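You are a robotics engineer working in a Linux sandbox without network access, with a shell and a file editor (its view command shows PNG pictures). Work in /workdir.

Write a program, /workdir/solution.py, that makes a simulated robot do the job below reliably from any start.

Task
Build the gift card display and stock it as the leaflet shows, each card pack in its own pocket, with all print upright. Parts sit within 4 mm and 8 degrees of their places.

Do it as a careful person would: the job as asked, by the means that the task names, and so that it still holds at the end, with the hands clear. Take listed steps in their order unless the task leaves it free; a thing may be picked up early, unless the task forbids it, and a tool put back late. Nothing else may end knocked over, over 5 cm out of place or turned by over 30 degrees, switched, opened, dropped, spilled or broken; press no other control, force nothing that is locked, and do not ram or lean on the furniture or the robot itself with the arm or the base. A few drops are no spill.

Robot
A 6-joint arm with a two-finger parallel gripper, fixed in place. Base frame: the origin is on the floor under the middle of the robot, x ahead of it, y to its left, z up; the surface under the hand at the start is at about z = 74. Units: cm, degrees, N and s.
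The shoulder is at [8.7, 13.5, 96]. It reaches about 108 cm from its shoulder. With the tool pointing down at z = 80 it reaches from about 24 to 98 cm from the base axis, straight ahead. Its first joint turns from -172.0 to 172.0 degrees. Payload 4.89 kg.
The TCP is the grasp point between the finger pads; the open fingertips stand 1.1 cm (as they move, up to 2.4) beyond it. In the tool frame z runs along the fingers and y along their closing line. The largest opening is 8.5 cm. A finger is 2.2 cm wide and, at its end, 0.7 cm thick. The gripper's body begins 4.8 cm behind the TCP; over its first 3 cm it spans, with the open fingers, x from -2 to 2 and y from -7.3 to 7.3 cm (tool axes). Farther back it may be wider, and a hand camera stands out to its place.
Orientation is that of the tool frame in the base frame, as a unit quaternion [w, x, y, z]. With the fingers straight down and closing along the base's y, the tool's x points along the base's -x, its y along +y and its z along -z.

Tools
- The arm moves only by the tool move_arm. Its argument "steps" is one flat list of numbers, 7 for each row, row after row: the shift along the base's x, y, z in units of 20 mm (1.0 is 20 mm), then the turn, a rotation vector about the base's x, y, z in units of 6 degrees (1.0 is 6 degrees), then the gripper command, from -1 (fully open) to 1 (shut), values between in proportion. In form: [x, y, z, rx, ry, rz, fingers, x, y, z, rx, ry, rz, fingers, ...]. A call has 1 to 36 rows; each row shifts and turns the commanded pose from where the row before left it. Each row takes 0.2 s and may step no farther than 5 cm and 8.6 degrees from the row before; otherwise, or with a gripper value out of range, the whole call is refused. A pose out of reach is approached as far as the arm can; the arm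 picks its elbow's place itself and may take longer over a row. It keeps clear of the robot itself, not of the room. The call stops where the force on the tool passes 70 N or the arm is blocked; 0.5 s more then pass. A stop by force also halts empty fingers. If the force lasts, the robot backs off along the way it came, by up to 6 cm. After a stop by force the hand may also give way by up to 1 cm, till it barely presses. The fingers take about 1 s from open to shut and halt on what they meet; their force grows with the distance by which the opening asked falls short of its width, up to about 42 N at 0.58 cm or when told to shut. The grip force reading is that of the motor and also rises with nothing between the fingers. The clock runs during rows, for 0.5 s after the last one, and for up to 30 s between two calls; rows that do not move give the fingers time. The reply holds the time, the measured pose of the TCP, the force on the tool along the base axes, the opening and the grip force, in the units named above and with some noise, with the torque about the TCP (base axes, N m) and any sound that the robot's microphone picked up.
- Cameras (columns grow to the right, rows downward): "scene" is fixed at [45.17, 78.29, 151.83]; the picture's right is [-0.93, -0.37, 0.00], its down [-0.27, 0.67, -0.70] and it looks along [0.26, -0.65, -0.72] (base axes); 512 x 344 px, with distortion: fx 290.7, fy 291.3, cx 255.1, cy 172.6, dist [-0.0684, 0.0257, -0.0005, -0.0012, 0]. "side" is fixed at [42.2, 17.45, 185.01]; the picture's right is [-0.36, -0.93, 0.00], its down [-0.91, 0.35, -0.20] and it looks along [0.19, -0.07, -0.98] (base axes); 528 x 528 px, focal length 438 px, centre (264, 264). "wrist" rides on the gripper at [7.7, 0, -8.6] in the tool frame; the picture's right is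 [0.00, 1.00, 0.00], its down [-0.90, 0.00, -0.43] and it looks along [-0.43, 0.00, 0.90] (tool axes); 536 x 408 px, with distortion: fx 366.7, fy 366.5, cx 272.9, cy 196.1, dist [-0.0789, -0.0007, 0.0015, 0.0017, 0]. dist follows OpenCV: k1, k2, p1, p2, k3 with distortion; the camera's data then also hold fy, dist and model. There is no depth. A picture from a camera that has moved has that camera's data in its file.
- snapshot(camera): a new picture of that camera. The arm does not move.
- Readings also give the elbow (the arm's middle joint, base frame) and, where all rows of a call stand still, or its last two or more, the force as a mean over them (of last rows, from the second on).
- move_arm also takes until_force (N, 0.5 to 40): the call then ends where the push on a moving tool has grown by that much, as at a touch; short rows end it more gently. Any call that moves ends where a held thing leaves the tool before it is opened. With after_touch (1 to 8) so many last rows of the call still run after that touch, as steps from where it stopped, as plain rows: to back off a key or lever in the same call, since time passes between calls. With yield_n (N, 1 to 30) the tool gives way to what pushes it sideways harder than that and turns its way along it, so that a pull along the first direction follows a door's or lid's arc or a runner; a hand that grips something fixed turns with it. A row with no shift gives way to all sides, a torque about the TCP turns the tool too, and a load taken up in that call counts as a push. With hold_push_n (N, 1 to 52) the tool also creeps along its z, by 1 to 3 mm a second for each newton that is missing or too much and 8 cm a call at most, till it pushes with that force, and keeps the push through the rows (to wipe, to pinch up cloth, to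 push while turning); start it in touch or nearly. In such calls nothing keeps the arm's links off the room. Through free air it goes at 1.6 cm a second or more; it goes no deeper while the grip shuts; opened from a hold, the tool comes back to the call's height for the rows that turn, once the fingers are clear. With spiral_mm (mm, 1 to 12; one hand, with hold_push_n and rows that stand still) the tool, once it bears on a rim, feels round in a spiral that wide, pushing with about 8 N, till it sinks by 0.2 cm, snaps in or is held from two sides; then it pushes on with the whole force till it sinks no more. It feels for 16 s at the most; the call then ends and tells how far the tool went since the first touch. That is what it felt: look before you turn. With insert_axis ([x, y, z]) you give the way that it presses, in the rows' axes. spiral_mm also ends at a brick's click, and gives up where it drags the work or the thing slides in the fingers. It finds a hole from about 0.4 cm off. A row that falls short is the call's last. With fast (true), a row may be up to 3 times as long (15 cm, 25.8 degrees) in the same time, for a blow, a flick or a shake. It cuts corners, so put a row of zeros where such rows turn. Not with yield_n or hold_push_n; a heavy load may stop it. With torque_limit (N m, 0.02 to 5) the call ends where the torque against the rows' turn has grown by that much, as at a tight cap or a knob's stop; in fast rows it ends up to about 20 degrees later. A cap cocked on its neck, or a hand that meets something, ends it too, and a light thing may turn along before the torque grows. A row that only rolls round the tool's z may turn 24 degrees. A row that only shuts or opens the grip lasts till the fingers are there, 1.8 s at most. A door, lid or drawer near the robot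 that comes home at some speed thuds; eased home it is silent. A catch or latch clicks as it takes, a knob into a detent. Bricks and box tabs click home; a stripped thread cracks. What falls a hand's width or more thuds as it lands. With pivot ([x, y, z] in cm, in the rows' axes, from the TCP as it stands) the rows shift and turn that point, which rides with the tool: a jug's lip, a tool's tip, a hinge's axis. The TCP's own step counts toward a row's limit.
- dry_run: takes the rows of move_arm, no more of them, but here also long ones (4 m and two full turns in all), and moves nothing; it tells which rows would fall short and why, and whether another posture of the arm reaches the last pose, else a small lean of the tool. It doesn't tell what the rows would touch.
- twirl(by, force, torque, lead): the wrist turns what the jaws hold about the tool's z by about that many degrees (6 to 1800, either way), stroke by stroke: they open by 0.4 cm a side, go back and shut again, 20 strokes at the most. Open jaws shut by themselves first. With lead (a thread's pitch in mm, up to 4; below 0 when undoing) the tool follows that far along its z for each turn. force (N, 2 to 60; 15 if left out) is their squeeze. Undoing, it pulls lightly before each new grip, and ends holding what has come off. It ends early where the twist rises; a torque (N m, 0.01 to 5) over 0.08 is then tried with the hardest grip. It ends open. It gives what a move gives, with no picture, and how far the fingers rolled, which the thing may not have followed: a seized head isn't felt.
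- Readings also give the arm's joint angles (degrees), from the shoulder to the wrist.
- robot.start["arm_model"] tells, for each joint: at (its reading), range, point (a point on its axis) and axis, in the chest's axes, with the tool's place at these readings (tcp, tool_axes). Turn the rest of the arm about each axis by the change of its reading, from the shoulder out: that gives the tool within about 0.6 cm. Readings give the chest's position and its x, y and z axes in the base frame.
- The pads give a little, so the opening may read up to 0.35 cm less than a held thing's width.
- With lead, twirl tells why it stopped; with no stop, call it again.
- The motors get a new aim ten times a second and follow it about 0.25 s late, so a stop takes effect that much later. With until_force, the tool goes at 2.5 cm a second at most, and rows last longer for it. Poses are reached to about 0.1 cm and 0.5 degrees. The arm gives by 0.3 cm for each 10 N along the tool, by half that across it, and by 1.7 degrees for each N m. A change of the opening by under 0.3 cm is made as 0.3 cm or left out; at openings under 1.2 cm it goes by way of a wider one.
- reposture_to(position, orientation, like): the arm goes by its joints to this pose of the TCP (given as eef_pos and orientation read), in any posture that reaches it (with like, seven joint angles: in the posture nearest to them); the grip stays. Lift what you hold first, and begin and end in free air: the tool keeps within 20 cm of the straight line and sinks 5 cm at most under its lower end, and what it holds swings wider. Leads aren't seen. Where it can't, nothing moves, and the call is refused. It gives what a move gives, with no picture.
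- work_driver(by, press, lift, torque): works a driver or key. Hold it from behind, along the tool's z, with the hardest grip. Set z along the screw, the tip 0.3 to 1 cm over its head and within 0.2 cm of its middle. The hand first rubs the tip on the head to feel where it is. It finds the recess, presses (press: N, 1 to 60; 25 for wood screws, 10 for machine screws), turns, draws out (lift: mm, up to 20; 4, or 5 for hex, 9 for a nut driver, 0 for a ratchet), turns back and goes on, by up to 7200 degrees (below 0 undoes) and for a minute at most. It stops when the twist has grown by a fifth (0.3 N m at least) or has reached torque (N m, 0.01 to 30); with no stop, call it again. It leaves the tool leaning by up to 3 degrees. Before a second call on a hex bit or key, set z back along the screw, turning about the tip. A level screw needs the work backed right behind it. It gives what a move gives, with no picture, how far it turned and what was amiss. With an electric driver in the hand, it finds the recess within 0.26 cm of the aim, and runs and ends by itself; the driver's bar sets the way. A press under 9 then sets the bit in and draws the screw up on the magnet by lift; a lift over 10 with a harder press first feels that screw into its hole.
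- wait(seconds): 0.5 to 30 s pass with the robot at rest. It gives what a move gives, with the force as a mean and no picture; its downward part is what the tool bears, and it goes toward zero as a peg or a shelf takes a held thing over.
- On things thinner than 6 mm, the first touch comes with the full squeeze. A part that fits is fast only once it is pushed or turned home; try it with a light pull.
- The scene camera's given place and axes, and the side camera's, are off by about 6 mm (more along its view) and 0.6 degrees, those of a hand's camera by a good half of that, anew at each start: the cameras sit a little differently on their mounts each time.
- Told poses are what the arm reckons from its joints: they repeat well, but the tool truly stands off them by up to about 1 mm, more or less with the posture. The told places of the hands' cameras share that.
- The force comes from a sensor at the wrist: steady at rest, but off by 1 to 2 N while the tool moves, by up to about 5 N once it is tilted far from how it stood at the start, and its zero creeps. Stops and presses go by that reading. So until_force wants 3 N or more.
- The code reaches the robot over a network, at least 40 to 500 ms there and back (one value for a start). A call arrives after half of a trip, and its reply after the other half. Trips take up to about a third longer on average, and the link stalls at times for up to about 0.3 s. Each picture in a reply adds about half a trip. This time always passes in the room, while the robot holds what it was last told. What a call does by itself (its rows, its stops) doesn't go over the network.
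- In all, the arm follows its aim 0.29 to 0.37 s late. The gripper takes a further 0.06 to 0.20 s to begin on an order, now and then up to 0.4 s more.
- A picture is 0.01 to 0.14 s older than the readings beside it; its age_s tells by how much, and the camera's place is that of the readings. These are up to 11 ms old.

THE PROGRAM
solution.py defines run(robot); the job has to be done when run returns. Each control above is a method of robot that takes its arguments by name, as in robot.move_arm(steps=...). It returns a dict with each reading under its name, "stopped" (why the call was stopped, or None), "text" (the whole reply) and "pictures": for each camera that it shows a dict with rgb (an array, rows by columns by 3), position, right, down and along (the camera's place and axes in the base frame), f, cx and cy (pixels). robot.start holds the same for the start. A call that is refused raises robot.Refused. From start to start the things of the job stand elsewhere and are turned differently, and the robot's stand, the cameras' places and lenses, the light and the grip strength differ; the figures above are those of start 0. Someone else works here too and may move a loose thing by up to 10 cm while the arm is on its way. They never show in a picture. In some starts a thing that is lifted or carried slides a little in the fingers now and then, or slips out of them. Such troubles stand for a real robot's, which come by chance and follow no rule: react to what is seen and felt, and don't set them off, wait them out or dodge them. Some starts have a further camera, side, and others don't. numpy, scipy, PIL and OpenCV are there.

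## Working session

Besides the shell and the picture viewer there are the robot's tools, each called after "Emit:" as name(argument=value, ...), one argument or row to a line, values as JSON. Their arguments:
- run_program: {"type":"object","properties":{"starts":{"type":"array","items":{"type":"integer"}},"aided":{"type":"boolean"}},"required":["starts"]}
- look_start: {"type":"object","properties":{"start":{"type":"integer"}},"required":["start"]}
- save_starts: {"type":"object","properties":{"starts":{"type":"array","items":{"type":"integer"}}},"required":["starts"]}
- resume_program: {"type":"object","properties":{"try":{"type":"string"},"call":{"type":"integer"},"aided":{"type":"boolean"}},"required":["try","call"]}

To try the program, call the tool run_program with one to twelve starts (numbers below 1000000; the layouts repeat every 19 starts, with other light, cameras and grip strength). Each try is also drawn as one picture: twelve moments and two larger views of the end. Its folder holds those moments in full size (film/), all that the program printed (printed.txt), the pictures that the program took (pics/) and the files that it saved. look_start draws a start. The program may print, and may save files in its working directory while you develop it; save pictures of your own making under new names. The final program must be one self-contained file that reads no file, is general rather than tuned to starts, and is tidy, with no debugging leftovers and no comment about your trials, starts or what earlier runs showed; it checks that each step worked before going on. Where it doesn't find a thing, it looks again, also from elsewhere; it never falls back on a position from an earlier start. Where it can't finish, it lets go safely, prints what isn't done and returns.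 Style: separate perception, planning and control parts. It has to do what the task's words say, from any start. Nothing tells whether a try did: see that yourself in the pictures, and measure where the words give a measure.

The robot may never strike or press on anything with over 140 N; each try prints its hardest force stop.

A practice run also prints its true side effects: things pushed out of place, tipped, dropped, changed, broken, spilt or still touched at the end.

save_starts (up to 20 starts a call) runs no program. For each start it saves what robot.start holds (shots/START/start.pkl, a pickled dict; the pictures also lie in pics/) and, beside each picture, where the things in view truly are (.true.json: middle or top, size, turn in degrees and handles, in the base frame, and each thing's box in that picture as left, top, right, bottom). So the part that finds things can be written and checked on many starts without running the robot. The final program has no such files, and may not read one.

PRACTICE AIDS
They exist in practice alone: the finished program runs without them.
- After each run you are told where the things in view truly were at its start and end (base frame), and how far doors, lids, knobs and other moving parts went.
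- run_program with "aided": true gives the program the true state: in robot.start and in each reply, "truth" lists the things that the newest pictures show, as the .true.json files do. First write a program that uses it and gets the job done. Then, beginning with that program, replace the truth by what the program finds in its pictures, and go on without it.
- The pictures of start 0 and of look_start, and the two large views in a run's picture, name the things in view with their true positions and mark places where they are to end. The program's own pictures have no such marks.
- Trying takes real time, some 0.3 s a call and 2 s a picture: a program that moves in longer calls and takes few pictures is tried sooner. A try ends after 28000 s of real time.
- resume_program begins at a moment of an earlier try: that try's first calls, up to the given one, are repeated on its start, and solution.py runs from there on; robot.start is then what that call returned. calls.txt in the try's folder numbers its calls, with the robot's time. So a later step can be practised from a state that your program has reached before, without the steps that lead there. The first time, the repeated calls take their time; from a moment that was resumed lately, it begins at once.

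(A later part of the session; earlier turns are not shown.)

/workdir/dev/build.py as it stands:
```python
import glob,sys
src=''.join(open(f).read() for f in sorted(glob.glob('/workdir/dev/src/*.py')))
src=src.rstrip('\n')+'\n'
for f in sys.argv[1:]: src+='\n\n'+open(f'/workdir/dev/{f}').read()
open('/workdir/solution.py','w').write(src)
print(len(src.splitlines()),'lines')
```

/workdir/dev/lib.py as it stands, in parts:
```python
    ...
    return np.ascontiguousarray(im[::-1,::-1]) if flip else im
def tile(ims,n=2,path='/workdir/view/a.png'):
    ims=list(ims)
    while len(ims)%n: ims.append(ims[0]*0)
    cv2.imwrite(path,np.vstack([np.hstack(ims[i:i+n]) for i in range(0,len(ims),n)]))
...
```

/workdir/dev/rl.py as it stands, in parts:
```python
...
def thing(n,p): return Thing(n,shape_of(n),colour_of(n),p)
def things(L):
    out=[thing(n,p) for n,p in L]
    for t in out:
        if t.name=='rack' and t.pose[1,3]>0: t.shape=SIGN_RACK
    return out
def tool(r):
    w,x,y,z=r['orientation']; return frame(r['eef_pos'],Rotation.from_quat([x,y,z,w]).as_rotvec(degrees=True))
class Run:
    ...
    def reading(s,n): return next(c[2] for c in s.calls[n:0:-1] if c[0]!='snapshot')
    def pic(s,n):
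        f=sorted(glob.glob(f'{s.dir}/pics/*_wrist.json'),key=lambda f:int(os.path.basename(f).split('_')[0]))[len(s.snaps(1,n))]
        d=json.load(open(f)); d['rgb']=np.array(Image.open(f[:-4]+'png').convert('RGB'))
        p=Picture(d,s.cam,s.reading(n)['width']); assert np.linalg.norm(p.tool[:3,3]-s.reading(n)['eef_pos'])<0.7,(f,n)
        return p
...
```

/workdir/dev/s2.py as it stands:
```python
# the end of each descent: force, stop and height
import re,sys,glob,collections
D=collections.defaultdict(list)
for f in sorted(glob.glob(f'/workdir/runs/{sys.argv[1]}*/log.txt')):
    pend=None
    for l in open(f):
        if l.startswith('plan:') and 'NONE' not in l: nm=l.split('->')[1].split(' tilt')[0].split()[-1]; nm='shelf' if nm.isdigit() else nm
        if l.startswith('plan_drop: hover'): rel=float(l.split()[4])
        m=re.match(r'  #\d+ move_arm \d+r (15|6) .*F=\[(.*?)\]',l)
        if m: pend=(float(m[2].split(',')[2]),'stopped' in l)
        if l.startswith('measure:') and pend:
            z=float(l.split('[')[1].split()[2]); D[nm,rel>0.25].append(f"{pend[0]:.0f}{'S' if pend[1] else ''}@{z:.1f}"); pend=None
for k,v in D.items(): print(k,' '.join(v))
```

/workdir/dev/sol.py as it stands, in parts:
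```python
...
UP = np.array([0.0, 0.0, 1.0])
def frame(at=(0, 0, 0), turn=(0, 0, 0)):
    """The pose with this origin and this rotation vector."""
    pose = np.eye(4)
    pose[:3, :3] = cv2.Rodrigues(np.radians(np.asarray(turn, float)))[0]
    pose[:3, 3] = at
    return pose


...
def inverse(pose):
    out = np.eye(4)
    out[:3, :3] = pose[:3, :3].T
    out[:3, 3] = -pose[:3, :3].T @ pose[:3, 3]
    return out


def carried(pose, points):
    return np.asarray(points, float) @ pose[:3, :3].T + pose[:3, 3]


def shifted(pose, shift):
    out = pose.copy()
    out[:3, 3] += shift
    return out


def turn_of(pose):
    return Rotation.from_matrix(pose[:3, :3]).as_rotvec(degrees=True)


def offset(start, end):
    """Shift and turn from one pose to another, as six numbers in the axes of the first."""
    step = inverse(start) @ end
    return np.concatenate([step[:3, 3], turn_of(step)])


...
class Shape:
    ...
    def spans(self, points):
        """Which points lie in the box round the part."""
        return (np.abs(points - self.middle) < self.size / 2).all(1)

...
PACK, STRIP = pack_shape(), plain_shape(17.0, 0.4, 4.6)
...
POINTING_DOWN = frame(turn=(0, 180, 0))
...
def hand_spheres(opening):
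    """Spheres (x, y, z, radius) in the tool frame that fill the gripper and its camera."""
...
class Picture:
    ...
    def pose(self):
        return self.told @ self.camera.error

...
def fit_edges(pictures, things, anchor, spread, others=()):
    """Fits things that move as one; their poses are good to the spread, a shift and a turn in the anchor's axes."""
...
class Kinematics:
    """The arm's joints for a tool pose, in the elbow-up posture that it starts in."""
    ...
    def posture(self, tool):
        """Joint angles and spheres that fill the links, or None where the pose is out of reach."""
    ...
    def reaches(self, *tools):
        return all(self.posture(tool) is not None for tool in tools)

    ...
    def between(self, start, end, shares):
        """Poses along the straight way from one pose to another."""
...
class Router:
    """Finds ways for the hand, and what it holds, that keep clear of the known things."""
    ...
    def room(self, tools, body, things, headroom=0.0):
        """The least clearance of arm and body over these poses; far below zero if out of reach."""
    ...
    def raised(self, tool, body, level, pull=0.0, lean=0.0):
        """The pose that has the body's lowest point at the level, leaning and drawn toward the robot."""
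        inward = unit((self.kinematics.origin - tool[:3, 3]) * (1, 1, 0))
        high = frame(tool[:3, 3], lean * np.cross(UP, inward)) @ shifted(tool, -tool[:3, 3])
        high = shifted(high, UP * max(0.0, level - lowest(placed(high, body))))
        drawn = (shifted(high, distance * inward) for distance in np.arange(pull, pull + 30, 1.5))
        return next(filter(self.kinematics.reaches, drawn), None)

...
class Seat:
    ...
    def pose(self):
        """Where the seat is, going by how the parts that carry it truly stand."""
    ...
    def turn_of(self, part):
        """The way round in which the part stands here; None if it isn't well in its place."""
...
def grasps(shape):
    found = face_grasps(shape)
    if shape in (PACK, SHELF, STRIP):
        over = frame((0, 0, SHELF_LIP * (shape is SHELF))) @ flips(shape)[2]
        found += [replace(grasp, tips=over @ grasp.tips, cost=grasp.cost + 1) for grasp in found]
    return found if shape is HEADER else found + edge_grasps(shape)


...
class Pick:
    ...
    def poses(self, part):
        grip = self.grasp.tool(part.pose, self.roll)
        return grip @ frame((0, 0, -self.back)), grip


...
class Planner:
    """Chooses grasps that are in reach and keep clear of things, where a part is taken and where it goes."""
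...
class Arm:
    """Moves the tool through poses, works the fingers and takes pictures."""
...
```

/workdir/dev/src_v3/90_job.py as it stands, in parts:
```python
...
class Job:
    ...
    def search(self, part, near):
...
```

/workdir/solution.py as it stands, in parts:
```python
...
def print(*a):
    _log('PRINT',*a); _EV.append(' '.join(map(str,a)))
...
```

```bash
cd /workdir/dev; cat seg.sh; grep -n " 15 t=" ../runs/012_start46/log.txt | head -6 | cut -c1-260; ./seg.sh 012_start46 38 60 'plan_drop|register' | cut -c1-200; sed -n 44,48p ../runs/012_start46/calls.txt | cut -c1-200
```

```text
#!/bin/bash
# seg.sh run from to [exclude] : compact log between two call numbers
awk -v a=$2 -v b=$3 '/^  #/{n=substr($1,2)+0} n>=a && n<=b' /workdir/runs/$1/log.txt | grep -v -E "snap|${4:-register}" | sed -E 's/ T=\[[^]]*\]//; s/ \([0-9.]+s\)//; s/; the commanded pose is now the measured one//; s/: the force on the tool changed by as much as was asked/ FORCE/; s/ g=[0-9.]+//; s/ t=[0-9.]+//; s/move_arm //; s/ +/ /g; s/\[ /[/g; s/-0\. /0 /g; s/ 0\. / 0 /g' | cut -c1-140
68:  #41 move_arm 9r 15 t=109.2 p=[60.01, 2.0, 86.83] F=[-0.9, -0.7, 0.1] T=[0.02, 0.1, -0.02] w=0.81 g=28.0 stopped in row 6: the force on the tool changed by as much as was asked; the commanded pose now lies on the row's line, as far along as the tool got
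85:  #48 move_arm 9r 15 t=117.4 p=[59.93, 1.99, 86.78] F=[0.8, -0.7, -0.1] T=[0.04, 0.1, -0.02] w=0.81 g=27.4 stopped in row 6: the force on the tool changed by as much as was asked; the commanded pose now lies on the row's line, as far along as the tool got
106:  #59 move_arm 9r 15 t=129.8 p=[59.97, 1.95, 86.76] F=[-0.7, -0.2, -0.4] T=[0.05, 0.02, -0.01] w=0.81 g=27.7 stopped in row 7: the force on the tool changed by as much as was asked; the commanded pose now lies on the row's line, as far along as the tool go
127:  #70 move_arm 9r 15 t=142.6 p=[60.13, 1.96, 86.41] F=[0.2, 0.1, -0.1] T=[-0.02, 0.04, 0.0] w=0.81 g=27.5 stopped in row 8: the force on the tool changed by as much as was asked; the commanded pose now lies on the row's line, as far along as the tool got
148:  #81 move_arm 9r 15 t=158.8 p=[59.74, 2.11, 85.07] F=[-0.1, -2.7, 0.8] T=[-0.2, -0.02, -0.02] w=0.81 g=28.0 
190:  #104 move_arm 9r 15 t=203.2 p=[59.95, -18.28, 85.12] F=[0.8, -0.6, 4.5] T=[0.03, 0.08, 0.02] w=0.81 g=28.0 
 #38 4r 8 p=[60.01, 2.0, 87.68] F=[0.6, -0.1, 0.3] w=0.81 
hold_in: side True [0. 0 0.01 0 -0.02 -0.02] sup 0.91 weak 0.84 of 85 n8
measure: part-seat [0.04 -0.01 2.64 0 -0.04 0.16]
 #40 1r 8 p=[60.04, 1.99, 87.46] F=[0.0, -0.2, 0.3] w=0.81 
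 #41 9r 15 p=[60.01, 2.0, 86.83] F=[-0.9, -0.7, 0.1] w=0.81 stopped in row 6 FORCE; the commanded pose now lies on the row's line, as far al
hold_in: side True [0. 0 0. 0.01 -0.03 -0.01] sup 0.92 weak 0.86 of 84 n8
measure: part-seat [0.03 -0.01 1.74 -0.1 0.02 0.12]
 #43 6r p=[59.99, 2.02, 88.42] F=[0.7, -0.4, -1.1] w=0.81 
hold_in: side True [0.01 0 0 0.01 -0.03 -0.03] sup 0.92 weak 0.88 of 82 n8
measure: part-seat [0.05 0 3.34 -0.03 -0.1 0.09]
 #45 2r 8 p=[60.01, 2.03, 87.71] F=[0.5, 0.3, -0.4] w=0.81 
hold_in: side True [0. 0 0 0 -0.02 -0.02] sup 0.92 weak 0.86 of 81 n8
measure: part-seat [0.06 0.01 2.61 0 -0.11 0.1 ]
 #47 1r 8 p=[60.0, 2.01, 87.48] F=[0.5, -0.1, -0.3] w=0.81 
 #48 9r 15 p=[59.93, 1.99, 86.78] F=[0.8, -0.7, -0.1] w=0.81 stopped in row 6 FORCE; the commanded pose now lies on the row's line, as far a
hold_in: side True [0.01 0.01 0 0.02 -0.03 -0.01] sup 0.92 weak 0.88 of 69 n8
measure: part-seat [0.02 -0.01 1.63 -0.04 -0.14 0.08]
 #50 6r p=[59.99, 1.98, 88.53] F=[-0.2, -0.4, -0.8] w=0.81 
hold_in: side True [0. 0 0 0 -0.01 -0.01] sup 0.93 weak 0.86 of 81 n8
measure: part-seat [0.07 -0.01 3.4 0 -0.16 0.07]
 #52 2r 8 p=[59.88, 2.03, 87.72] F=[0.6, 0.1, 0.3] w=0.81 
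hold_in: side True [0. 0 0 0 -0.02 -0.02] sup 0.92 weak 0.86 of 81 n8
measure: part-seat [-0.05 0.03 2.61 0.01 -0.2 -0.03]
 #54 1r 8 p=[60.11, 2.03, 87.49] F=[1.0, 0.1, -0.2] w=0.81 
 #55 1r 8 p=[60.06, 1.91, 87.58] F=[1.0, -0.1, -0.4] w=0.81 
 #56 1r 8 p=[60.05, 2.09, 87.45] F=[0.0, 0.3, -0.2] w=0.81 
 #57 1r 8 p=[60.12, 2.01, 87.53] F=[-0.1, 0.2, -0.5] w=0.81 
 #58 1r 8 p=[60.06, 1.94, 87.49] F=[0.0, -1.2, -0.1] w=0.81 
 #59 9r 15 p=[59.97, 1.95, 86.76] F=[-0.7, -0.2, -0.4] w=0.81 stopped in row 7 FORCE; the commanded pose now lies on the row's line, as far 
hold_in: side True [0. 0.01 0 0.02 0 -0.01] sup 0.92 weak 0.86 of 69 n8
measure: part-seat [0.06 -0.02 1.63 0.01 -0.09 -0.02]
44 112.2 s snapshot
45 113.8 s move_arm
46 114.0 s snapshot
47 115.4 s move_arm
48 117.4 s move_arm
```

```bash
cd /workdir/dev; cat > x1.py <<'E'
import numpy as np
def run(robot):
    def mv(rows,**k):
        r=robot.move_arm(steps=[float(v) for row in rows for v in (row[0]/2,row[1]/2,row[2]/2,0,0,0,1)],**k)
        print(r['eef_pos'],r['ft_force'],r['ft_torque'],(r['stopped'] or '')[:30]); return r
    def tr():
        r=robot.snapshot(camera='wrist')
        print([(t['name'][:7],t['centre'],t['yaw']) for t in r.get('truth',[]) if t['name'] in('display base','stepped side') and t['centre'][0]<75 and abs(t['centre'][1]+8)<14])
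    tr()
    mv([(0,0,-0.2)]*4+[(0,0,0)]*2)
    for i in range(8): r=mv([(0,0,-0.3-0.03*max(0,0))]+[(0,0,0)]*2)
    tr()
E
cp x1.py ../solution.py
```

```text
(no output)
```

Emit:
resume_program(
  try="012_start46",
  call=40,
  aided=true,
)

```text
start 46: the program ran to its end; ended at 122 s after 11 calls; force stops 0; side effects: gift side0 is still touched; picture: runs/014_start46/film.png
truly, at the start (base frame, cm): stepped side middle [67.0, -38.8, 81.9], turned -97.0 degrees; stepped side middle [72.0, -39.4, 81.9], turned -97.0 degrees; card shelf middle [38.0, 9.1, 75.6], turned 73.0 degrees; card shelf middle [53.2, 23.5, 75.6], turned -89.0 degrees; card shelf middle [58.6, 24.2, 75.6], turned 87.0 degrees; green card pack middle [60.6, -45.9, 76.7], turned -70.0 degrees; red card pack middle [87.7, -33.9, 76.7], turned -8.0 degrees; purple card pack middle [56.6, -27.3, 76.7], turned 4.0 degrees; pink card pack middle [58.4, -34.0, 76.7], turned 23.0 degrees; orange card pack middle [44.0, -43.4, 76.7], turned -29.0 degrees; blue card pack middle [35.2, -19.9, 76.7], turned 63.0 degrees; orange strip middle [71.2, 24.4, 76.8], turned -95.0 degrees; header sign middle [75.5, 24.0, 79.8], turned -95.0 degrees; sign rack middle [73.4, 24.2, 75.0], turned -95.0 degrees; display base middle [57.5, -8.0, 75.3], turned -90.0 degrees
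truly, at the end (base frame, cm): stepped side middle [58.3, 2.1, 82.1], turned 0.0 degrees; stepped side middle [72.0, -39.4, 81.9], turned -97.0 degrees; card shelf middle [38.0, 9.1, 75.6], turned 73.0 degrees; card shelf middle [53.2, 23.5, 75.6], turned -89.0 degrees; card shelf middle [58.6, 24.2, 75.6], turned 87.0 degrees; green card pack middle [60.6, -45.9, 76.7], turned -70.0 degrees; red card pack middle [87.7, -33.9, 76.7], turned -8.0 degrees; purple card pack middle [56.6, -27.3, 76.7], turned 4.0 degrees; pink card pack middle [58.4, -34.0, 76.7], turned 23.0 degrees; orange card pack middle [44.0, -43.4, 76.7], turned -29.0 degrees; blue card pack middle [35.2, -19.9, 76.7], turned 63.0 degrees; orange strip middle [71.2, 24.4, 76.8], turned -95.0 degrees; header sign middle [75.5, 24.0, 79.8], turned -95.0 degrees; display base middle [57.5, -8.0, 75.3], turned -90.0 degrees; sign rack middle [73.4, 24.2, 75.0], turned -95.0 degrees; leaflet middle [90.1, -9.2, 87.3], turned -87.0 degrees
[('stepped', [58.4, 2.1, 84.5], 0.0), ('display', [57.5, -8.0, 75.3], -90.0)]
[60.0, 2.0, 86.83] [-2.0, -1.0, 3.3] [0.1, -0.01, -0.01] 
[59.96, 2.0, 86.79] [-4.6, -0.4, 9.0] [0.09, -0.01, 0.0] 
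[59.98, 2.01, 86.06] [-0.1, -1.7, -0.7] [0.07, 0.08, -0.04] 
[59.97, 2.01, 85.74] [0.4, -0.2, 0.1] [-0.09, 0.13, -0.03] 
[59.97, 2.03, 85.44] [-0.2, -0.9, -0.7] [-0.09, 0.14, -0.05] 
[59.97, 2.03, 85.11] [0.1, -1.1, 0.5] [0.03, 0.06, -0.02] 
[59.96, 2.02, 85.11] [0.7, -0.6, 3.5] [-0.06, -0.2, -0.03] 
[59.96, 2.01, 85.1] [-2.3, -0.1, 13.6] [0.02, 0.42, -0.04] 
[59.96, 2.05, 85.1] [-5.5, -1.2, 19.4] [-0.01, 0.15, -0.03] 
[('stepped', [58.3, 2.1, 82.1], 0.0), ('display', [57.5, -8.0, 75.3], -90.0)]
```

```bash
cd /workdir/dev; python build.py f_log.py; python s2.py 011; python s2.py 012; grep -h "^hold_in" ../runs/011*/log.txt | sed -E 's/hold_in: ([a-z]+ )?([a-z]+) (True|False).* of ([0-9]+) .*/\2 \4/' | python -c "
import sys,collections,numpy as np
D=collections.defaultdict(list)
for l in sys.stdin:
    p=l.split()
    if len(p)==2: D[p[0]].append(int(p[1]))
for k,v in D.items(): print(k,np.percentile(v,[0,10,50,90,100]))"
```

```text
1974 lines
('side', False) -1S@1.4 -2S@1.4 2S@1.6 2@0.1 3@0.1 -1S@1.6 -1S@1.6 1S@1.7 6@0.0 2@0.0 4@0.0 2@0.1 -0S@1.7 7@0.0 3@0.1 4@0.0 -2S@1.6 2@0.1 5@0.1 3@0.1 1S@0.1 6@0.0 -1S@1.0 1S@1.1 5@0.1 6@0.1 4@0.0 6@0.1 5@0.1 4@0.1
('shelf', False) -1@-0.2 3@0.2 10@0.2 5@0.1 5@0.2 3@0.1 7@0.0 4@0.1 -0@-0.0 3@0.1 6@0.1 6@0.2 -0@-0.2 -0@-0.2 4@0.2 5@0.1 3@0.1 -0@-0.1 3@0.0 4@0.1 5@0.1 6@0.1 3@0.1 5@0.1 3@0.0 3@0.1 3@0.1 3@0.1 5@0.1 6@0.2
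('pack', False) 2@0.1 3@-0.0 0@-0.0 3@0.0 4@0.0 6@0.2 5@0.1 2@0.0 3@-0.0 0S@1.4 -0S@1.3 -0S@1.4 -2@-0.2 4@0.1 4@0.1 4@0.1 7@0.2 5@0.1 4@0.1 4@0.0 2@0.1 3@0.0 3@0.0 2@-0.0 -0@0.2 2@0.0 2@0.0 5@0.0 2@0.1
('pack', True) -1@0.7 -0@0.6 -1@0.7 -1@0.8 -1@0.7 -1@0.8 -1@0.8 -1@0.7 -1@0.8 -1@0.8 0@0.7 -1@0.7 -0@0.6 -1@0.7 -0@1.0 -1@0.9 -1@0.7 -1@1.2 -1@0.7 -0@0.8 0@0.8 -1@0.7 -1@0.8 -1@0.8 -0@0.7 -0@0.7 -0@0.7 -1@0.7 -1@0.6 -1@0.6 -0@0.7 -0@0.7 -0@0.6 -1@0.7 -1@0.8 -1@0.8 -1@0.6
('header', False) 5@0.0 0S@0.9 1S@1.1 1S@0.8 5@0.2 0@-0.1 5@-0.3 1@-0.0 1@-0.0 6@-0.0 -0@-0.2 1@-0.1 2@-0.0
('strip', False) 6@-0.0 3@0.0 7@0.1 3@0.0 5@-0.1
('strip', True) -0@1.4 -0@1.5 -0@1.4 0@1.4 1@1.5 -0@1.5 -0@1.4
('spot', False) 4@-0.0
('side', False) 4@-0.0 2@0.1 0S@1.7 -0S@1.6 -0S@1.6 -0S@1.4 1@-0.0 4@0.1 4@0.0 7@0.1 4@0.0 2@0.1
('shelf', False) 5@0.1 3@0.2 13@0.3 5@0.2 7@0.1 4@0.3 4@0.1 7@0.2 7@0.2 6@0.1 5@0.2 4@0.2
('spot', False) 2S@0.0 5@-0.0 3@-0.1 3@0.0 6@-0.0 -2S@-0.0 -2S@-0.0 -2S@-0.1 -3S@0.0 -3S@0.0 -1S@0.0 3@0.0 6@0.0 0S@0.0 -0S@-0.1 3S@-0.0 2S@-0.0 6@-0.0 6@-0.0 5@-0.0
('pack', False) 4@0.0 3@0.1 2S@0.3 1S@0.5 2S@0.5 2S@0.6 6@-0.0 4@0.1 0S@2.2 -1S@2.2 -1S@2.9 5@0.1 5@0.1 6S@0.1 -0@0.1 4@0.0 -4@0.1 -4@0.2 8@0.1 5@0.0 4@0.1 8@0.2 6@0.2 10@0.1
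('pack', True) 4@1.0 7@1.1 4@1.1 5@1.1 6@1.1 4@1.1 -1S@2.9 2S@2.4 0S@2.2 0S@2.1 -1S@2.1 14@1.9 1S@1.8 1S@1.9 3S@2.0 -1S@2.2 -2S@1.9 10@2.0 10@1.9 6@1.8 21@1.4 -2S@1.9 10@1.7 8@1.7 8@1.7 9@1.7 -0S@2.3 0S@2.0 -1S@2.2 -1S@2.2 -0S@2.3 -2S@2.2 -1S@2.2 -0S@2.3 -1S@2.1 -0S@2.3 0S@2.2 0S@2.2 0@0.7 -0@0.7 1@1.4 2@0.9 6@1.0 7@1.8 6@1.4 -1@0.8 -2@0.4 -0@0.5 -1@0.9 -1@0.8
('strip', True) 1@1.1 -1@1.4 0@0.8 0@1.4
('header', False) 4@-0.2 2@-0.1 -0@-0.1
side [62. 64. 78. 89. 99.]
shelf [65. 66. 68. 72. 74.]
pack [14. 33. 39. 40. 41.]
header [24.  24.9 34.  41.  46. ]
strip [20.  23.8 34.  43.3 47. ]
```

```bash
cd /workdir/dev; for r in 012_start40 012_start46 012_start52 012_start55; do echo $r; python s2.py $r | grep pack; done; for r in ../runs/011*; do python s2.py $(basename $r) | grep -E "pack|header" | grep S | sed "s/^/$(basename $r) /"; done; cat ev.sh; ./ev.sh 012_start55 | cut -c1-150 | head -60
```

```text
012_start40
('pack', False) 4@0.0 3@0.1 2S@0.3 1S@0.5 2S@0.5 2S@0.6 6@-0.0 4@0.1 0S@2.2 -1S@2.2 -1S@2.9 5@0.1 5@0.1 6S@0.1
('pack', True) 4@1.0 7@1.1 4@1.1 5@1.1 6@1.1 4@1.1 -1S@2.9 2S@2.4 0S@2.2 0S@2.1 -1S@2.1 14@1.9 1S@1.8 1S@1.9 3S@2.0 -1S@2.2 -2S@1.9 10@2.0 10@1.9 6@1.8 21@1.4 -2S@1.9 10@1.7 8@1.7 8@1.7 9@1.7 -0S@2.3 0S@2.0 -1S@2.2 -1S@2.2 -0S@2.3 -2S@2.2 -1S@2.2 -0S@2.3 -1S@2.1 -0S@2.3 0S@2.2 0S@2.2
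012_start46
('pack', False) -0@0.1 4@0.0 -4@0.1 -4@0.2 8@0.1
('pack', True) 0@0.7
012_start52
('pack', False) 5@0.0 4@0.1
('pack', True) -0@0.7 1@1.4 2@0.9 6@1.0 7@1.8 6@1.4 -1@0.8 -2@0.4 -0@0.5
012_start55
('pack', False) 8@0.2 6@0.2 10@0.1
('pack', True) -1@0.9 -1@0.8
011_start43 ('header', False) 0S@0.9 1S@1.1 1S@0.8 5@0.2
011_start44 ('pack', False) 2@0.0 3@-0.0 0S@1.4 -0S@1.3 -0S@1.4 -2@-0.2
#!/bin/bash
# ev.sh run [first last] : the events of a run
grep -E "^PRINT|^plan:|^find:|^face_print|^route|^  #" /workdir/runs/$1/log.txt | awk '/^  #/{n=$1;next}{print n,$0}' | awk '!/find:/ || substr($1,2)>30' | sed -E 's/ \([0-9.]+s\)//; s/; the commanded pose is now the measured one//; s/Looking again, as //; s/ +/ /g; s/\[ /[/g; s/ open .*//; s/ pack//g; s/ of [0-9]+ n/ n/; s/(\.[0-9])[0-9]( |\])/\1\2/g' | cut -c1-130 | sed -n "${2:-1},${3:-999}p"
#26 plan: side -> left side tilt 0 tips [-1.6 0. -7.9 0. 0. 0. ] roll 0
#50 plan: side -> right side tilt 0 tips [-1.6 0. -7.9 0. 0. 0. ] roll 0
#73 plan: shelf -> shelf 1 tilt 0 tips [-0. 0. -1.2 -0. -0. -180. ] roll 0
#86 PRINT PRACTICE DROP of the shelf.
#97 find: shelf at [50.2 10.6 75.3] up [0. 1. 0.] sup 0.8 weak 0.8 n21
#97 plan: shelf -> shelf 1 tilt 0 tips [-0. 0. -1.2 -0. -0. -180. ] roll 0
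#110 PRINT PRACTICE DROP of the shelf.
#121 plan: shelf -> shelf 1 tilt 0 tips [6. 0. -1.2 0. 0. 0. ] roll 0
#134 PRINT PRACTICE DROP of the shelf.
#145 plan: shelf -> shelf 1 tilt 0 tips [-0. 0. -1.2 0. 0. 0. ] roll 0
#170 plan: shelf -> free spot tilt 45 tips [-0. -0.2 -2. 84.9 35.1 35.1] roll 0
#199 plan: shelf -> shelf 2 tilt 60 tips [-0. 0. -1.2 -46.5 0. -173.8] roll 0
#227 plan: shelf -> free spot tilt 45 tips [-0. -0.2 -2. 84.9 35.1 35.1] roll 0
#257 plan: shelf -> shelf 3 tilt 60 tips [-0. 0. -1.2 -46.5 0. -173.8] roll 0
#282 plan: orange -> orange tilt 0 tips [-0. 0. -3.8 0. 0. 0. ] roll 0
#309 plan: blue -> blue tilt 0 tips [-0. 0. -3.8 -0. -0. -180. ] roll 0
#322 PRINT PRACTICE DROP of the blue.
#333 find: blue at [68.4 -53.6 74.8] up [0. 1. 0.] sup 0.9 weak 0.9 n5
#333 face_print: blue up [-0. 1. -0.]
#333 plan: blue -> free spot tilt 45 tips [-0. 0.2 -2.7 84.9 35.1 35.1] roll 0
#362 plan: blue -> blue tilt 60 tips [-0. 0. -3.8 -46.5 0. -173.8] roll 0
#385 plan: purple -> purple tilt 0 tips [-0. 0. -3.8 0. 0. 0. ] roll 0
#398 PRINT PRACTICE DROP of the purple.
#409 find: purple at [39.8 -35.4 74.8] up [0. 1. 0.] sup 0.9 weak 0.8 n5
#409 face_print: purple up [-0. 1. -0.]
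#409 plan: purple -> free spot tilt 45 tips [-0. 0.2 -2.7 84.9 35.1 35.1] roll 0
#436 plan: purple -> purple tilt 45 tips [-2.6 0. -3.8 0. 45. 0. ] roll 0
#436 PRINT there is no way to the purple.
#446 plan: purple -> purple tilt 45 tips [-2.6 0. -3.8 0. 45. 0. ] roll 0
#446 PRINT there is no way to the purple.
#456 plan: purple -> purple tilt 45 tips [-2.6 0. -3.8 0. 45. 0. ] roll 0
#456 PRINT there is no way to the purple.
#466 plan: purple -> purple tilt 45 tips [-2.6 0. -3.8 0. 45. 0. ] roll 0
#466 PRINT there is no way to the purple.
#476 plan: purple -> purple tilt 45 tips [-2.6 0. -3.8 0. 45. 0. ] roll 0
#476 PRINT there is no way to the purple.
#486 plan: purple -> purple tilt 45 tips [-2.6 0. -3.8 0. 45. 0. ] roll 0
#486 PRINT there is no way to the purple.
#496 plan: purple -> purple tilt 45 tips [-2.6 0. -3.8 0. 45. 0. ] roll 0
#496 PRINT there is no way to the purple.
#506 plan: purple -> purple tilt 45 tips [-2.6 0. -3.8 0. 45. 0. ] roll 0
#506 PRINT there is no way to the purple.
#516 plan: purple -> purple tilt 45 tips [-2.6 0. -3.8 0. 45. 0. ] roll 0
#516 PRINT there is no way to the purple.
#526 plan: purple -> purple tilt 45 tips [-2.6 0. -3.8 0. 45. 0. ] roll 0
#526 PRINT there is no way to the purple.
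#536 plan: pink -> pink tilt 0 tips [-0. 0. -3.8 0. 0. 0. ] roll 0
#562 plan: green -> green tilt 0 tips [-0. 0. -3.8 -0. -0. -180. ] roll 0
#575 PRINT PRACTICE DROP of the green.
#586 find: green at [63.3 -36.7 74.8] up [-0. 1. -0.] sup 0.9 weak 0.8 n5
#586 face_print: green up [-0. 1. -0.]
#586 plan: green -> free spot tilt 45 tips [-0. 0.2 -2.7 84.9 35.1 35.1] roll 0
#615 plan: green -> green tilt 45 tips [-0. 0. -3.8 -68.8 0. -166.3 ] roll 0
#641 plan: red -> red tilt 0 tips [-0. 0. -3.8 -0. -0. -180. ] roll 0
#654 PRINT PRACTICE DROP of the red.
#665 find: red at [80.0 -2.3 76.7] up [0. 0. 1.] sup 0.9 weak 0.9 n11
#665 plan: red -> red tilt 0 tips [-0. 0. -3.8 -0. -0. -180. ] roll 0
#691 plan: header -> header tilt 3 tips [5.2 0. -7.6 0. 0. 0. ] roll 0
#717 plan: strip -> strip tilt 2 tips [-2. 0. -3.7 -0. -0. -180. ] roll 0
#759 plan: purple -> purple tilt 45 tips [-2.6 0. -3.8 0. 45. 0. ] roll 0
```

```bash
cd /workdir/dev; cat > t21.py <<'E'
from rl import *
R=Run('012_start55'); K=Kinematics(R.start); RT=Router(K); P=Planner(RT)
f=[f for f in R.fits if f[0]<=436 and f[2]=='purple pack'][-1]
part=thing(f[2],f[3]); oth=things(f[4]); print(part.middle,part.pose[:3,:3])
for g in grasps(PACK):
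    o=offset(POINTING_DOWN,g.tips)
    if np.abs(o-(-2.6,0,-3.8,0,45,0)).max()<0.1:
        pick=P.pick(part,g,0,1.3,oth); entry,grip=pick.poses(part); print(entry,K.posture(entry)[0],K.limits.T)
        for back,rise in itertools.product((4,7,10,14),(0,3,6)):
            t=shifted(entry@frame((0,0,-back)),rise*UP); s=RT.raised(t,hand_spheres(8.5),0,0)
            print(back,rise,K.reaches(t),None if s is None else RT.room([s],hand_spheres(8.5),oth+[part]))
E
OMP_NUM_THREADS=1 python t21.py; ./ev.sh 012_start40 | cut -c1-150 | grep -n -B3 -A6 "fell short"; grep -n "fell short" -B8 ../runs/012_start40/log.txt | grep move_arm | cut -c1-330 | tail -3
```

```text
[ 36.    -42.028  78.312] [[-0.001 -1.    -0.005]
 [ 0.     0.005 -1.   ]
 [ 1.    -0.001  0.   ]]
[[ -0.003  -1.      0.004  35.968]
 [ -0.707   0.005   0.707 -47.335]
 [ -0.707  -0.001  -0.707  85.12 ]
 [  0.      0.      0.      1.   ]] [ -76.018   41.419   77.052   74.378   79.926 -169.81 ] [[-165.  -90.   13.  -61. -165. -170.]
 [ 165.  107.  159.  268.  165.  170.]]
4 0 False None
4 3 False None
4 6 False None
7 0 False None
7 3 False None
7 6 False None
10 0 False None
10 3 False None
10 6 False None
14 0 False None
14 3 False None
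14 6 False None
60-#1293 PRINT PRACTICE DROP of the red.
61-#1304 face_print: red up [-0. 1. 0.]
62-#1338 plan: red -> free spot tilt 18 tips [2.5 -0.2 -2.7 -18.6 -117.5 117.5] roll 0
63:#1349 PRINT the arm stopped on its way: fell short.
64-#1368 face_print: purple up [-0.5 0.1 0.8]
65-#1368 plan: red -> free spot tilt 18 tips [2.5 -0.2 -2.7 -18.6 -117.5 117.5] roll 0
66-#1377 PRINT the red is not in the grip.
67-#1387 face_print: red up [-0. 1. -0.]
68-#1387 face_print: purple up [-0.5 0.1 0.8]
69-#1387 plan: red -> free spot tilt 45 tips [-0. 0.2 -2.7 84.9 35.1 35.1] roll 0
2339-  #1346 move_arm 6r  t=2895.7 p=[91.7, 20.59, 77.81] F=[0.4, 1.0, -2.1] T=[-0.17, 0.08, -0.06] w=5.4 g=30.6 
2344-  #1348 move_arm 9r  t=2899.0 p=[91.62, 20.61, 97.04] F=[0.7, 0.6, -1.0] T=[-0.07, 0.15, -0.07] w=5.4 g=30.1 
2345-  #1349 move_arm 28r  t=2904.2 p=[67.89, 38.72, 99.67] F=[0.1, 1.4, -1.8] T=[-0.18, 0.0, -0.11] w=5.4 g=30.2 
```

```bash
cd /workdir/dev; cat > t22.py <<'E'
from rl import *
R=Run('012_start40'); K=Kinematics(R.start)
c=R.calls[1349]; print(c[2]['text'][:900]); print(R.reading(1348)['text'][-420:])
aim=tool(R.reading(1348))
for r in np.reshape(c[1]['steps'],(-1,7)):
    aim=frame(aim[:3,3]+2*r[:3],turn_of(frame(turn=6*r[3:6])@aim)); p=K.posture(aim)
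    print(aim[:3,3].round(1),None if p is None else p[0].round(0))
print(offset(aim,tool(c[2])))
E
OMP_NUM_THREADS=1 python t22.py | awk 'NR<25 || NR%3==0 || NR>46'
```

```text
time: 2904.2
eef_pos: [67.89, 38.72, 99.67]
orientation: [0.417, 0.149, 0.847, -0.294]
ft_force: [0.1, 1.4, -1.8]
ft_torque: [-0.18, 0.0, -0.11]
width: 5.4
gripper_force: 30.2
joint angles: [38.1, 38.7, 0.0, 82.0, 133.0, 150.7, 50.7]
elbow: [26.49, 17.0, 129.09]
out of reach, approached as far as the arm can: row 22 (row 22: the arm would meet the robot's body; short by 0.4 cm and 1.0 degrees)
joints allow a turn about the tool's z of: [10.0, -170.0]
chest position: [0.0, 0.01, 96.0]
chest axes: [[1.0, 0.0001, 0.0], [-0.0001, 1.0, 0.0], [0.0, 0.0, 1.0]]
ime: 2899.0
eef_pos: [91.62, 20.61, 97.04]
orientation: [0.019, -0.631, 0.756, -0.172]
ft_force: [0.7, 0.6, -1.0]
ft_torque: [-0.07, 0.15, -0.07]
width: 5.4
gripper_force: 30.1
joint angles: [9.1, 53.2, 0.0, 42.3, 107.9, 105.7, -72.4]
elbow: [39.51, 6.11, 121.42]
joints allow a turn about the tool's z of: [240.0, -100.0]
chest position: [0.0, 0.01, 96.0]
[90.5 21.5 97.2] [ 10.  51.  47. 111. 108. -67.]
[87.1 24.1 97.6] [ 14.  46.  57. 119. 113. -50.]
[83.6 26.7 98. ] [ 18.  43.  65. 125. 120. -33.]
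[80.2 29.3 98.4] [ 22.  41.  71. 130. 126. -16.]
[76.7 31.9 98.8] [ 27.  39.  76. 133. 133.   2.]
[73.3 34.5 99.2] [ 31.  39.  79. 135. 140.  20.]
[69.8 37.1 99.6] [ 35.  38.  81. 135. 147.  39.]
[67.5 38.9 99.8] [ 38.  39.  82. 133. 151.  52.]
[ 66.4  39.7 100. ] [ 40.  39.  83. 132. 154.  59.]
[ 65.2  40.6 100.1] [ 41.  39.  83. 130. 156.  67.]
[ 64.1  41.5 100.2] [ 43.  39.  83. 127. 158.  74.]
[ 62.9  42.3 100.4] [ 44.  39.  83. 124. 160.  83.]
[ 62.1  42.9 100.4] [ 45.  39.  83. 121. 161.  89.]
[ 61.8  43.2 100.5] [ 46.  39.  83. 120. 162.  92.]
[ -1.539   1.17    7.397  -2.218  10.487 -25.006]
```

```bash
cd /workdir/dev; cat > f_dry.py <<'E'
import pickle
def run(robot):
    K=Kinematics(robot.start); arm=Arm(robot,K,None); rng=np.random.default_rng(1); out=[]; t0=arm.tool
    while len(out)<900:
        tilt=rng.uniform(25,91); az=rng.uniform(0,2*np.pi)
        t=frame((rng.uniform(28,95),rng.uniform(-60,55),rng.uniform(76,110)),(tilt*np.cos(az),tilt*np.sin(az),0))@frame(turn=rng.uniform(-180,180)*UP)@POINTING_DOWN
        p=K.posture(t)
        if p is None: continue
        if abs(p[0][4]-90)<35 and -10<p[0][3]<160 and rng.random()<0.85: continue
        rows=[]; aim=t0
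        for q in K.between(t0,t,np.linspace(0,1,9)[1:]):
            rows+=[*((q[:3,3]-aim[:3,3])/2),*(turn_of(q@inverse(aim))/6),-1]; aim=q
        try: r=robot.dry_run(steps=[float(v) for v in rows]); out.append((t,p[0],r['text']))
        except robot.Refused as e: out.append((t,p[0],'REF '+str(e)))
    pickle.dump(out,open('dry.pkl','wb')); print(out[0][2])
E
python build.py f_dry.py
```

```text
1925 lines
```

Emit:
run_program(
  starts=[0],
  aided=true,
)

```text
start 0: the program ran to its end; ended at 189 s after 900 calls; force stops 0; side effects: none; picture: runs/015_start0/film.png
truly, at the start (base frame, cm): stepped side middle [82.2, -21.1, 81.9], turned -90.0 degrees; stepped side middle [87.2, -21.1, 81.9], turned -90.0 degrees; card shelf middle [49.7, 15.5, 75.6], turned 137.0 degrees; card shelf middle [59.9, 42.7, 75.6], turned -89.0 degrees; card shelf middle [72.6, 38.7, 75.6], turned 127.0 degrees; green card pack middle [90.4, -7.6, 76.7], turned -47.0 degrees; red card pack middle [67.6, -25.5, 76.7], turned -79.0 degrees; purple card pack middle [71.5, -38.2, 76.7], turned 85.0 degrees; pink card pack middle [61.3, -27.4, 76.7], turned 122.0 degrees; orange card pack middle [79.1, -33.1, 76.7], turned -162.0 degrees; blue card pack middle [54.0, -14.4, 76.7], turned -13.0 degrees; orange strip middle [86.0, 38.3, 76.8], turned -90.0 degrees; header sign middle [90.3, 38.4, 79.8], turned -90.0 degrees; display base middle [72.5, 7.0, 75.3], turned -90.0 degrees; side rack middle [84.7, -21.1, 75.0], turned -90.0 degrees
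truly, at the end (base frame, cm): stepped side middle [82.2, -21.1, 81.9], turned -90.0 degrees; stepped side middle [87.2, -21.1, 81.9], turned -90.0 degrees; card shelf middle [49.7, 15.5, 75.6], turned 137.0 degrees; card shelf middle [59.9, 42.7, 75.6], turned -89.0 degrees; card shelf middle [72.6, 38.7, 75.6], turned 127.0 degrees; green card pack middle [90.4, -7.6, 76.7], turned -47.0 degrees; red card pack middle [67.6, -25.5, 76.7], turned -79.0 degrees; purple card pack middle [71.5, -38.2, 76.7], turned 85.0 degrees; pink card pack middle [61.3, -27.4, 76.7], turned 122.0 degrees; orange card pack middle [79.1, -33.1, 76.7], turned -162.0 degrees; blue card pack middle [54.0, -14.4, 76.7], turned -13.0 degrees; orange strip middle [86.0, 38.3, 76.8], turned -90.0 degrees; header sign middle [90.3, 38.4, 79.8], turned -90.0 degrees; display base middle [72.5, 7.0, 75.3], turned -90.0 degrees; side rack middle [84.7, -21.1, 75.0], turned -90.0 degrees
every row is in reach
```

```bash
cd /workdir/dev; python build.py f_log.py; cat > t23.py <<'E'
from lib import *
import re,collections
D=pickle.load(open('../runs/015_start0/dry.pkl','rb')); C=collections.Counter(); bad=[];good=[]
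for t,a,txt in D:
    m=re.search(r'row 8: ([^;)]*)',txt) ; last='8' in re.findall(r'\d+',txt.split('(')[0])
    k=(m[1] if m else 'last-nodetail' if last else 'mid' if 'row' in txt and 'every' not in txt else 'ok'); C[k]+=1
    (bad if last else good).append((a,t,txt))
print(C)
print([b[2] for b in bad[:3]])
import matplotlib; matplotlib.use('Agg'); import matplotlib.pyplot as plt
f,ax=plt.subplots(1,3,figsize=(16,6))
for L,c in((good,'g'),(bad,'r')):
    A=np.array([b[0] for b in L]); ax[0].plot(A[:,4],A[:,5],c+'.'); ax[1].plot(A[:,4],A[:,3],c+'.'); ax[2].plot(A[:,3],A[:,5],c+'.')
for a,(x,y) in zip(ax,(('j5','j6'),('j5','j4'),('j4','j6'))): a.set_xlabel(x); a.set_ylabel(y)
plt.tight_layout(); plt.savefig('/workdir/view/a.png',dpi=70)
E
OMP_NUM_THREADS=1 python t23.py 2>&1 | cut -c1-900
```

```text
1974 lines
Counter({'ok': 870, "the arm would meet the robot's body": 16, 'last-nodetail': 14})
["would fall short: row 8 (row 8: the arm would meet the robot's body; short by 1.5 cm and 16.0 degrees; no clear posture reaches the last pose from here; it does with the tool turned by [7.0, -12.0, 5.0] degrees about the base axes)", "would fall short: row 7, 8 (row 7: the arm would meet the robot's body; short by 3.3 cm and 10.0 degrees; no clear posture reaches the last pose from here; it does with the tool turned by [12.0, 7.0, 6.0] degrees about the base axes)", "would fall short: row 8 (row 8: the arm would meet the robot's body; short by 1.2 cm and 4.0 degrees; no clear posture reaches the last pose from here; it does with the tool turned by [10.0, 5.0, -10.0] degrees about the base axes)"]
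Traceback (most recent call last):
  File "/workdir/dev/t23.py", line 10, in <module>
    import matplotlib; matplotlib.use('Agg'); import matplotlib.pyplot as plt
    ^^^^^^^^^^^^^^^^^
ModuleNotFoundError: No module named 'matplotlib'
```

```bash
cd /workdir/dev; cat > t23.py <<'E'
from lib import *
import re,collections
D=pickle.load(open('../runs/015_start0/dry.pkl','rb'))
im=np.full((380,1140,3),255,np.uint8)
for t,a,txt in D:
    last='8' in re.findall(r'\d+',txt.split('(')[0]); col=(0,0,255) if last else (0,160,0)
    for k,(x,y) in enumerate(((a[4]*2,a[5]+180),(a[4]*2,a[3]+70),(a[3]+70,a[5]+180))): cv2.circle(im,(int(x+380*k),int(370-y)),3 if last else 2,col,-1)
cv2.imwrite('/workdir/view/a.png',im)
print(np.array([a for t,a,txt in D if '8' in re.findall(r'\d+',txt.split('(')[0])]).round().astype(int).tolist())
E
OMP_NUM_THREADS=1 python t23.py 2>&1 | cut -c1-1500
```

```text
[[-46, 60, 156, 258, 32, 160], [23, 62, 62, 171, 161, 65], [-4, -10, 133, 127, 151, 36], [-52, 47, 99, 235, 151, 38], [17, 42, 89, 195, 158, -129], [7, 57, 73, 150, 160, -74], [43, 65, 60, 90, 158, -83], [23, 24, 129, 68, 151, -138], [-21, 40, 146, 239, 157, -113], [-46, 26, 103, 123, 158, 46], [-21, 35, 92, 188, 150, -107], [11, 52, 158, 267, 104, -127], [13, 41, 69, 109, 159, -81], [17, 60, 66, 156, 155, 43], [41, -32, 145, 112, 155, -68], [-42, 66, 15, 3, 157, -46], [-114, -16, 136, 43, 24, 142], [40, 38, 77, 113, 151, -152], [54, 29, 98, 75, 152, 43], [-92, 58, 133, 263, 23, 64], [-103, -34, 144, 49, 43, -115], [18, 18, 111, 82, 156, -118], [19, 83, 52, 183, 161, -127], [-52, 43, 131, 263, 149, 75], [37, 73, 59, 193, 158, -113], [35, 38, 109, 153, 162, 54], [-41, 35, 119, 224, 157, 43], [38, 69, 18, 35, 162, 97], [69, 13, 121, 130, 148, 47], [-101, 24, 156, 128, 48, -27]]
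```

View /workdir/view/a.png

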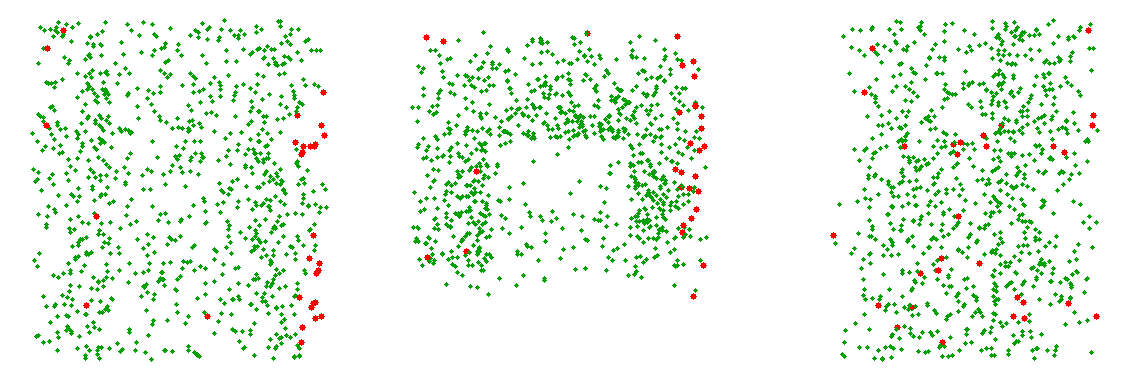

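```bash
cd /workdir/dev; cat > t24.py <<'E'
# merits of seated parts in the front view of reviews
from rl import *
import re,collections
M=collections.defaultdict(list)
for d in sorted(glob.glob('/workdir/runs/01[12]*')):
    R=Run(os.path.basename(d)); n=0; marks=[]
    for l in open(d+'/log.txt'):
        m=re.match(r'  #(\d+)',l)
        if m: n=int(m[1])
        if l.startswith('PRINT Looking'): marks.append(n)
    for k in marks[:24:2] if '012' in d else marks:
        f=next((f for f in R.fits if f[0]>k and f[1]=='register' and R.calls[f[0]][0]=='snapshot' and not any(g[0]==f[0] and g[1]=='hold' for g in R.fits)),None)
        if f is None: continue
        base=thing('base',f[3]); oth=things(f[4]); pic=R.pic(f[0])
        for t in oth:
            if base.shape.spans(carried(inverse(base.pose),[t.middle])*(1,1,0)+(0,0,1))[0] and t.name!='leaflet':
                fit=fit_edges([pic],[t],t.level,(0.2,0.15,0.2,2,1,0.6),[base]+[o for o in oth if o is not t])
                M[t.name.split()[-1]].append((round(fit.merit,2),int(fit.expected),d[-7:-5]+d[-2:],f[0]))
for k,v in M.items(): print(k,len(v),np.percentile([x[0] for x in v],[10,50]),[(float(a),b,c,d) for a,b,c,d in sorted(v)[:9]])
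E
OMP_NUM_THREADS=1 python t24.py; grep -n "shelf" ../runs/012_start40/log.txt | grep -E "^[0-9]+:refit" | awk 'NR%12==0' | cut -c1-120 | tail -12
```

```text
side 81 [1.1 1.2] [(1.05, 92, 'st40', 1068), (1.07, 90, 'st40', 857), (1.07, 92, 'st40', 596), (1.08, 119, 'st55', 450), (1.08, 119, 'st55', 530), (1.09, 84, 'st40', 576), (1.09, 112, 'st55', 793), (1.09, 119, 'st55', 403), (1.1, 111, 'st55', 773)]
shelf 99 [0.488 1.15 ] [(0.3, 65, 'st40', 576), (0.33, 82, 'st40', 857), (0.34, 83, 'st40', 434), (0.35, 82, 'st40', 596), (0.35, 82, 'st40', 669), (0.36, 81, 'st40', 1068), (0.37, 76, 'st40', 1216), (0.42, 74, 'st40', 1362), (0.47, 82, 'st40', 206)]
pack 111 [1.14 1.32] [(0.04, 26, 'st40', 857), (0.1, 46, 'st40', 576), (0.22, 24, 'st40', 596), (0.32, 26, 'st40', 669), (0.5, 21, 'st40', 1457), (0.52, 21, 'st40', 1477), (0.56, 31, 'st40', 1068), (1.04, 43, 'st40', 1216), (1.06, 48, 'st40', 1362)]
header 5 [1.16 1.26] [(1.16, 17, 'st55', 773), (1.16, 18, 'st55', 793), (1.26, 19, 'st50', 377), (1.28, 22, 'st43', 438), (1.33, 21, 'st55', 813)]
strip 5 [1.376 1.41 ] [(1.36, 50, 'st55', 773), (1.4, 50, 'st55', 793), (1.41, 48, 'st43', 438), (1.43, 50, 'st55', 813), (1.45, 48, 'st50', 377)]
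515:refit: shelf True [-0.    0.02  0.02  0.   -0.   -0.17] sup 0.87 weak 0.83 of 59 n1 (0.0s)
674:refit: shelf False [0. 0. 0. 0. 0. 0.] sup 0.31 weak 0.06 of 78 n1 (0.0s)
844:refit: shelf False [0. 0. 0. 0. 0. 0.] sup 0.21 weak 0.09 of 62 n1 (0.0s)
941:refit: shelf False [0. 0. 0. 0. 0. 0.] sup 0.33 weak 0.13 of 41 n1 (0.0s)
1211:refit: shelf False [0. 0. 0. 0. 0. 0.] sup 0.26 weak 0.21 of 52 n1 (0.0s)
1300:refit: shelf True [ 0.    0.01 -0.    0.    0.   -0.1 ] sup 0.66 weak 0.65 of 38 n1 (0.0s)
1446:refit: shelf True [ 0.3   0.02 -0.   -0.   -0.    0.18] sup 0.55 weak 0.55 of 45 n1 (0.0s)
1590:refit: shelf False [0. 0. 0. 0. 0. 0.] sup 0.35 weak 0.38 of 65 n1 (0.0s)
1681:refit: shelf False [0. 0. 0. 0. 0. 0.] sup 0.41 weak 0.26 of 50 n1 (0.0s)
1855:refit: shelf False [0. 0. 0. 0. 0. 0.] sup 0.34 weak 0.08 of 55 n1 (0.0s)
1995:refit: shelf False [0. 0. 0. 0. 0. 0.] sup 0.35 weak 0.28 of 75 n1 (0.0s)
2479:refit: shelf True [ 0.06 -0.02 -0.02  0.01  0.02  0.09] sup 0.83 weak 0.60 of 59 n1 (0.0s)
```

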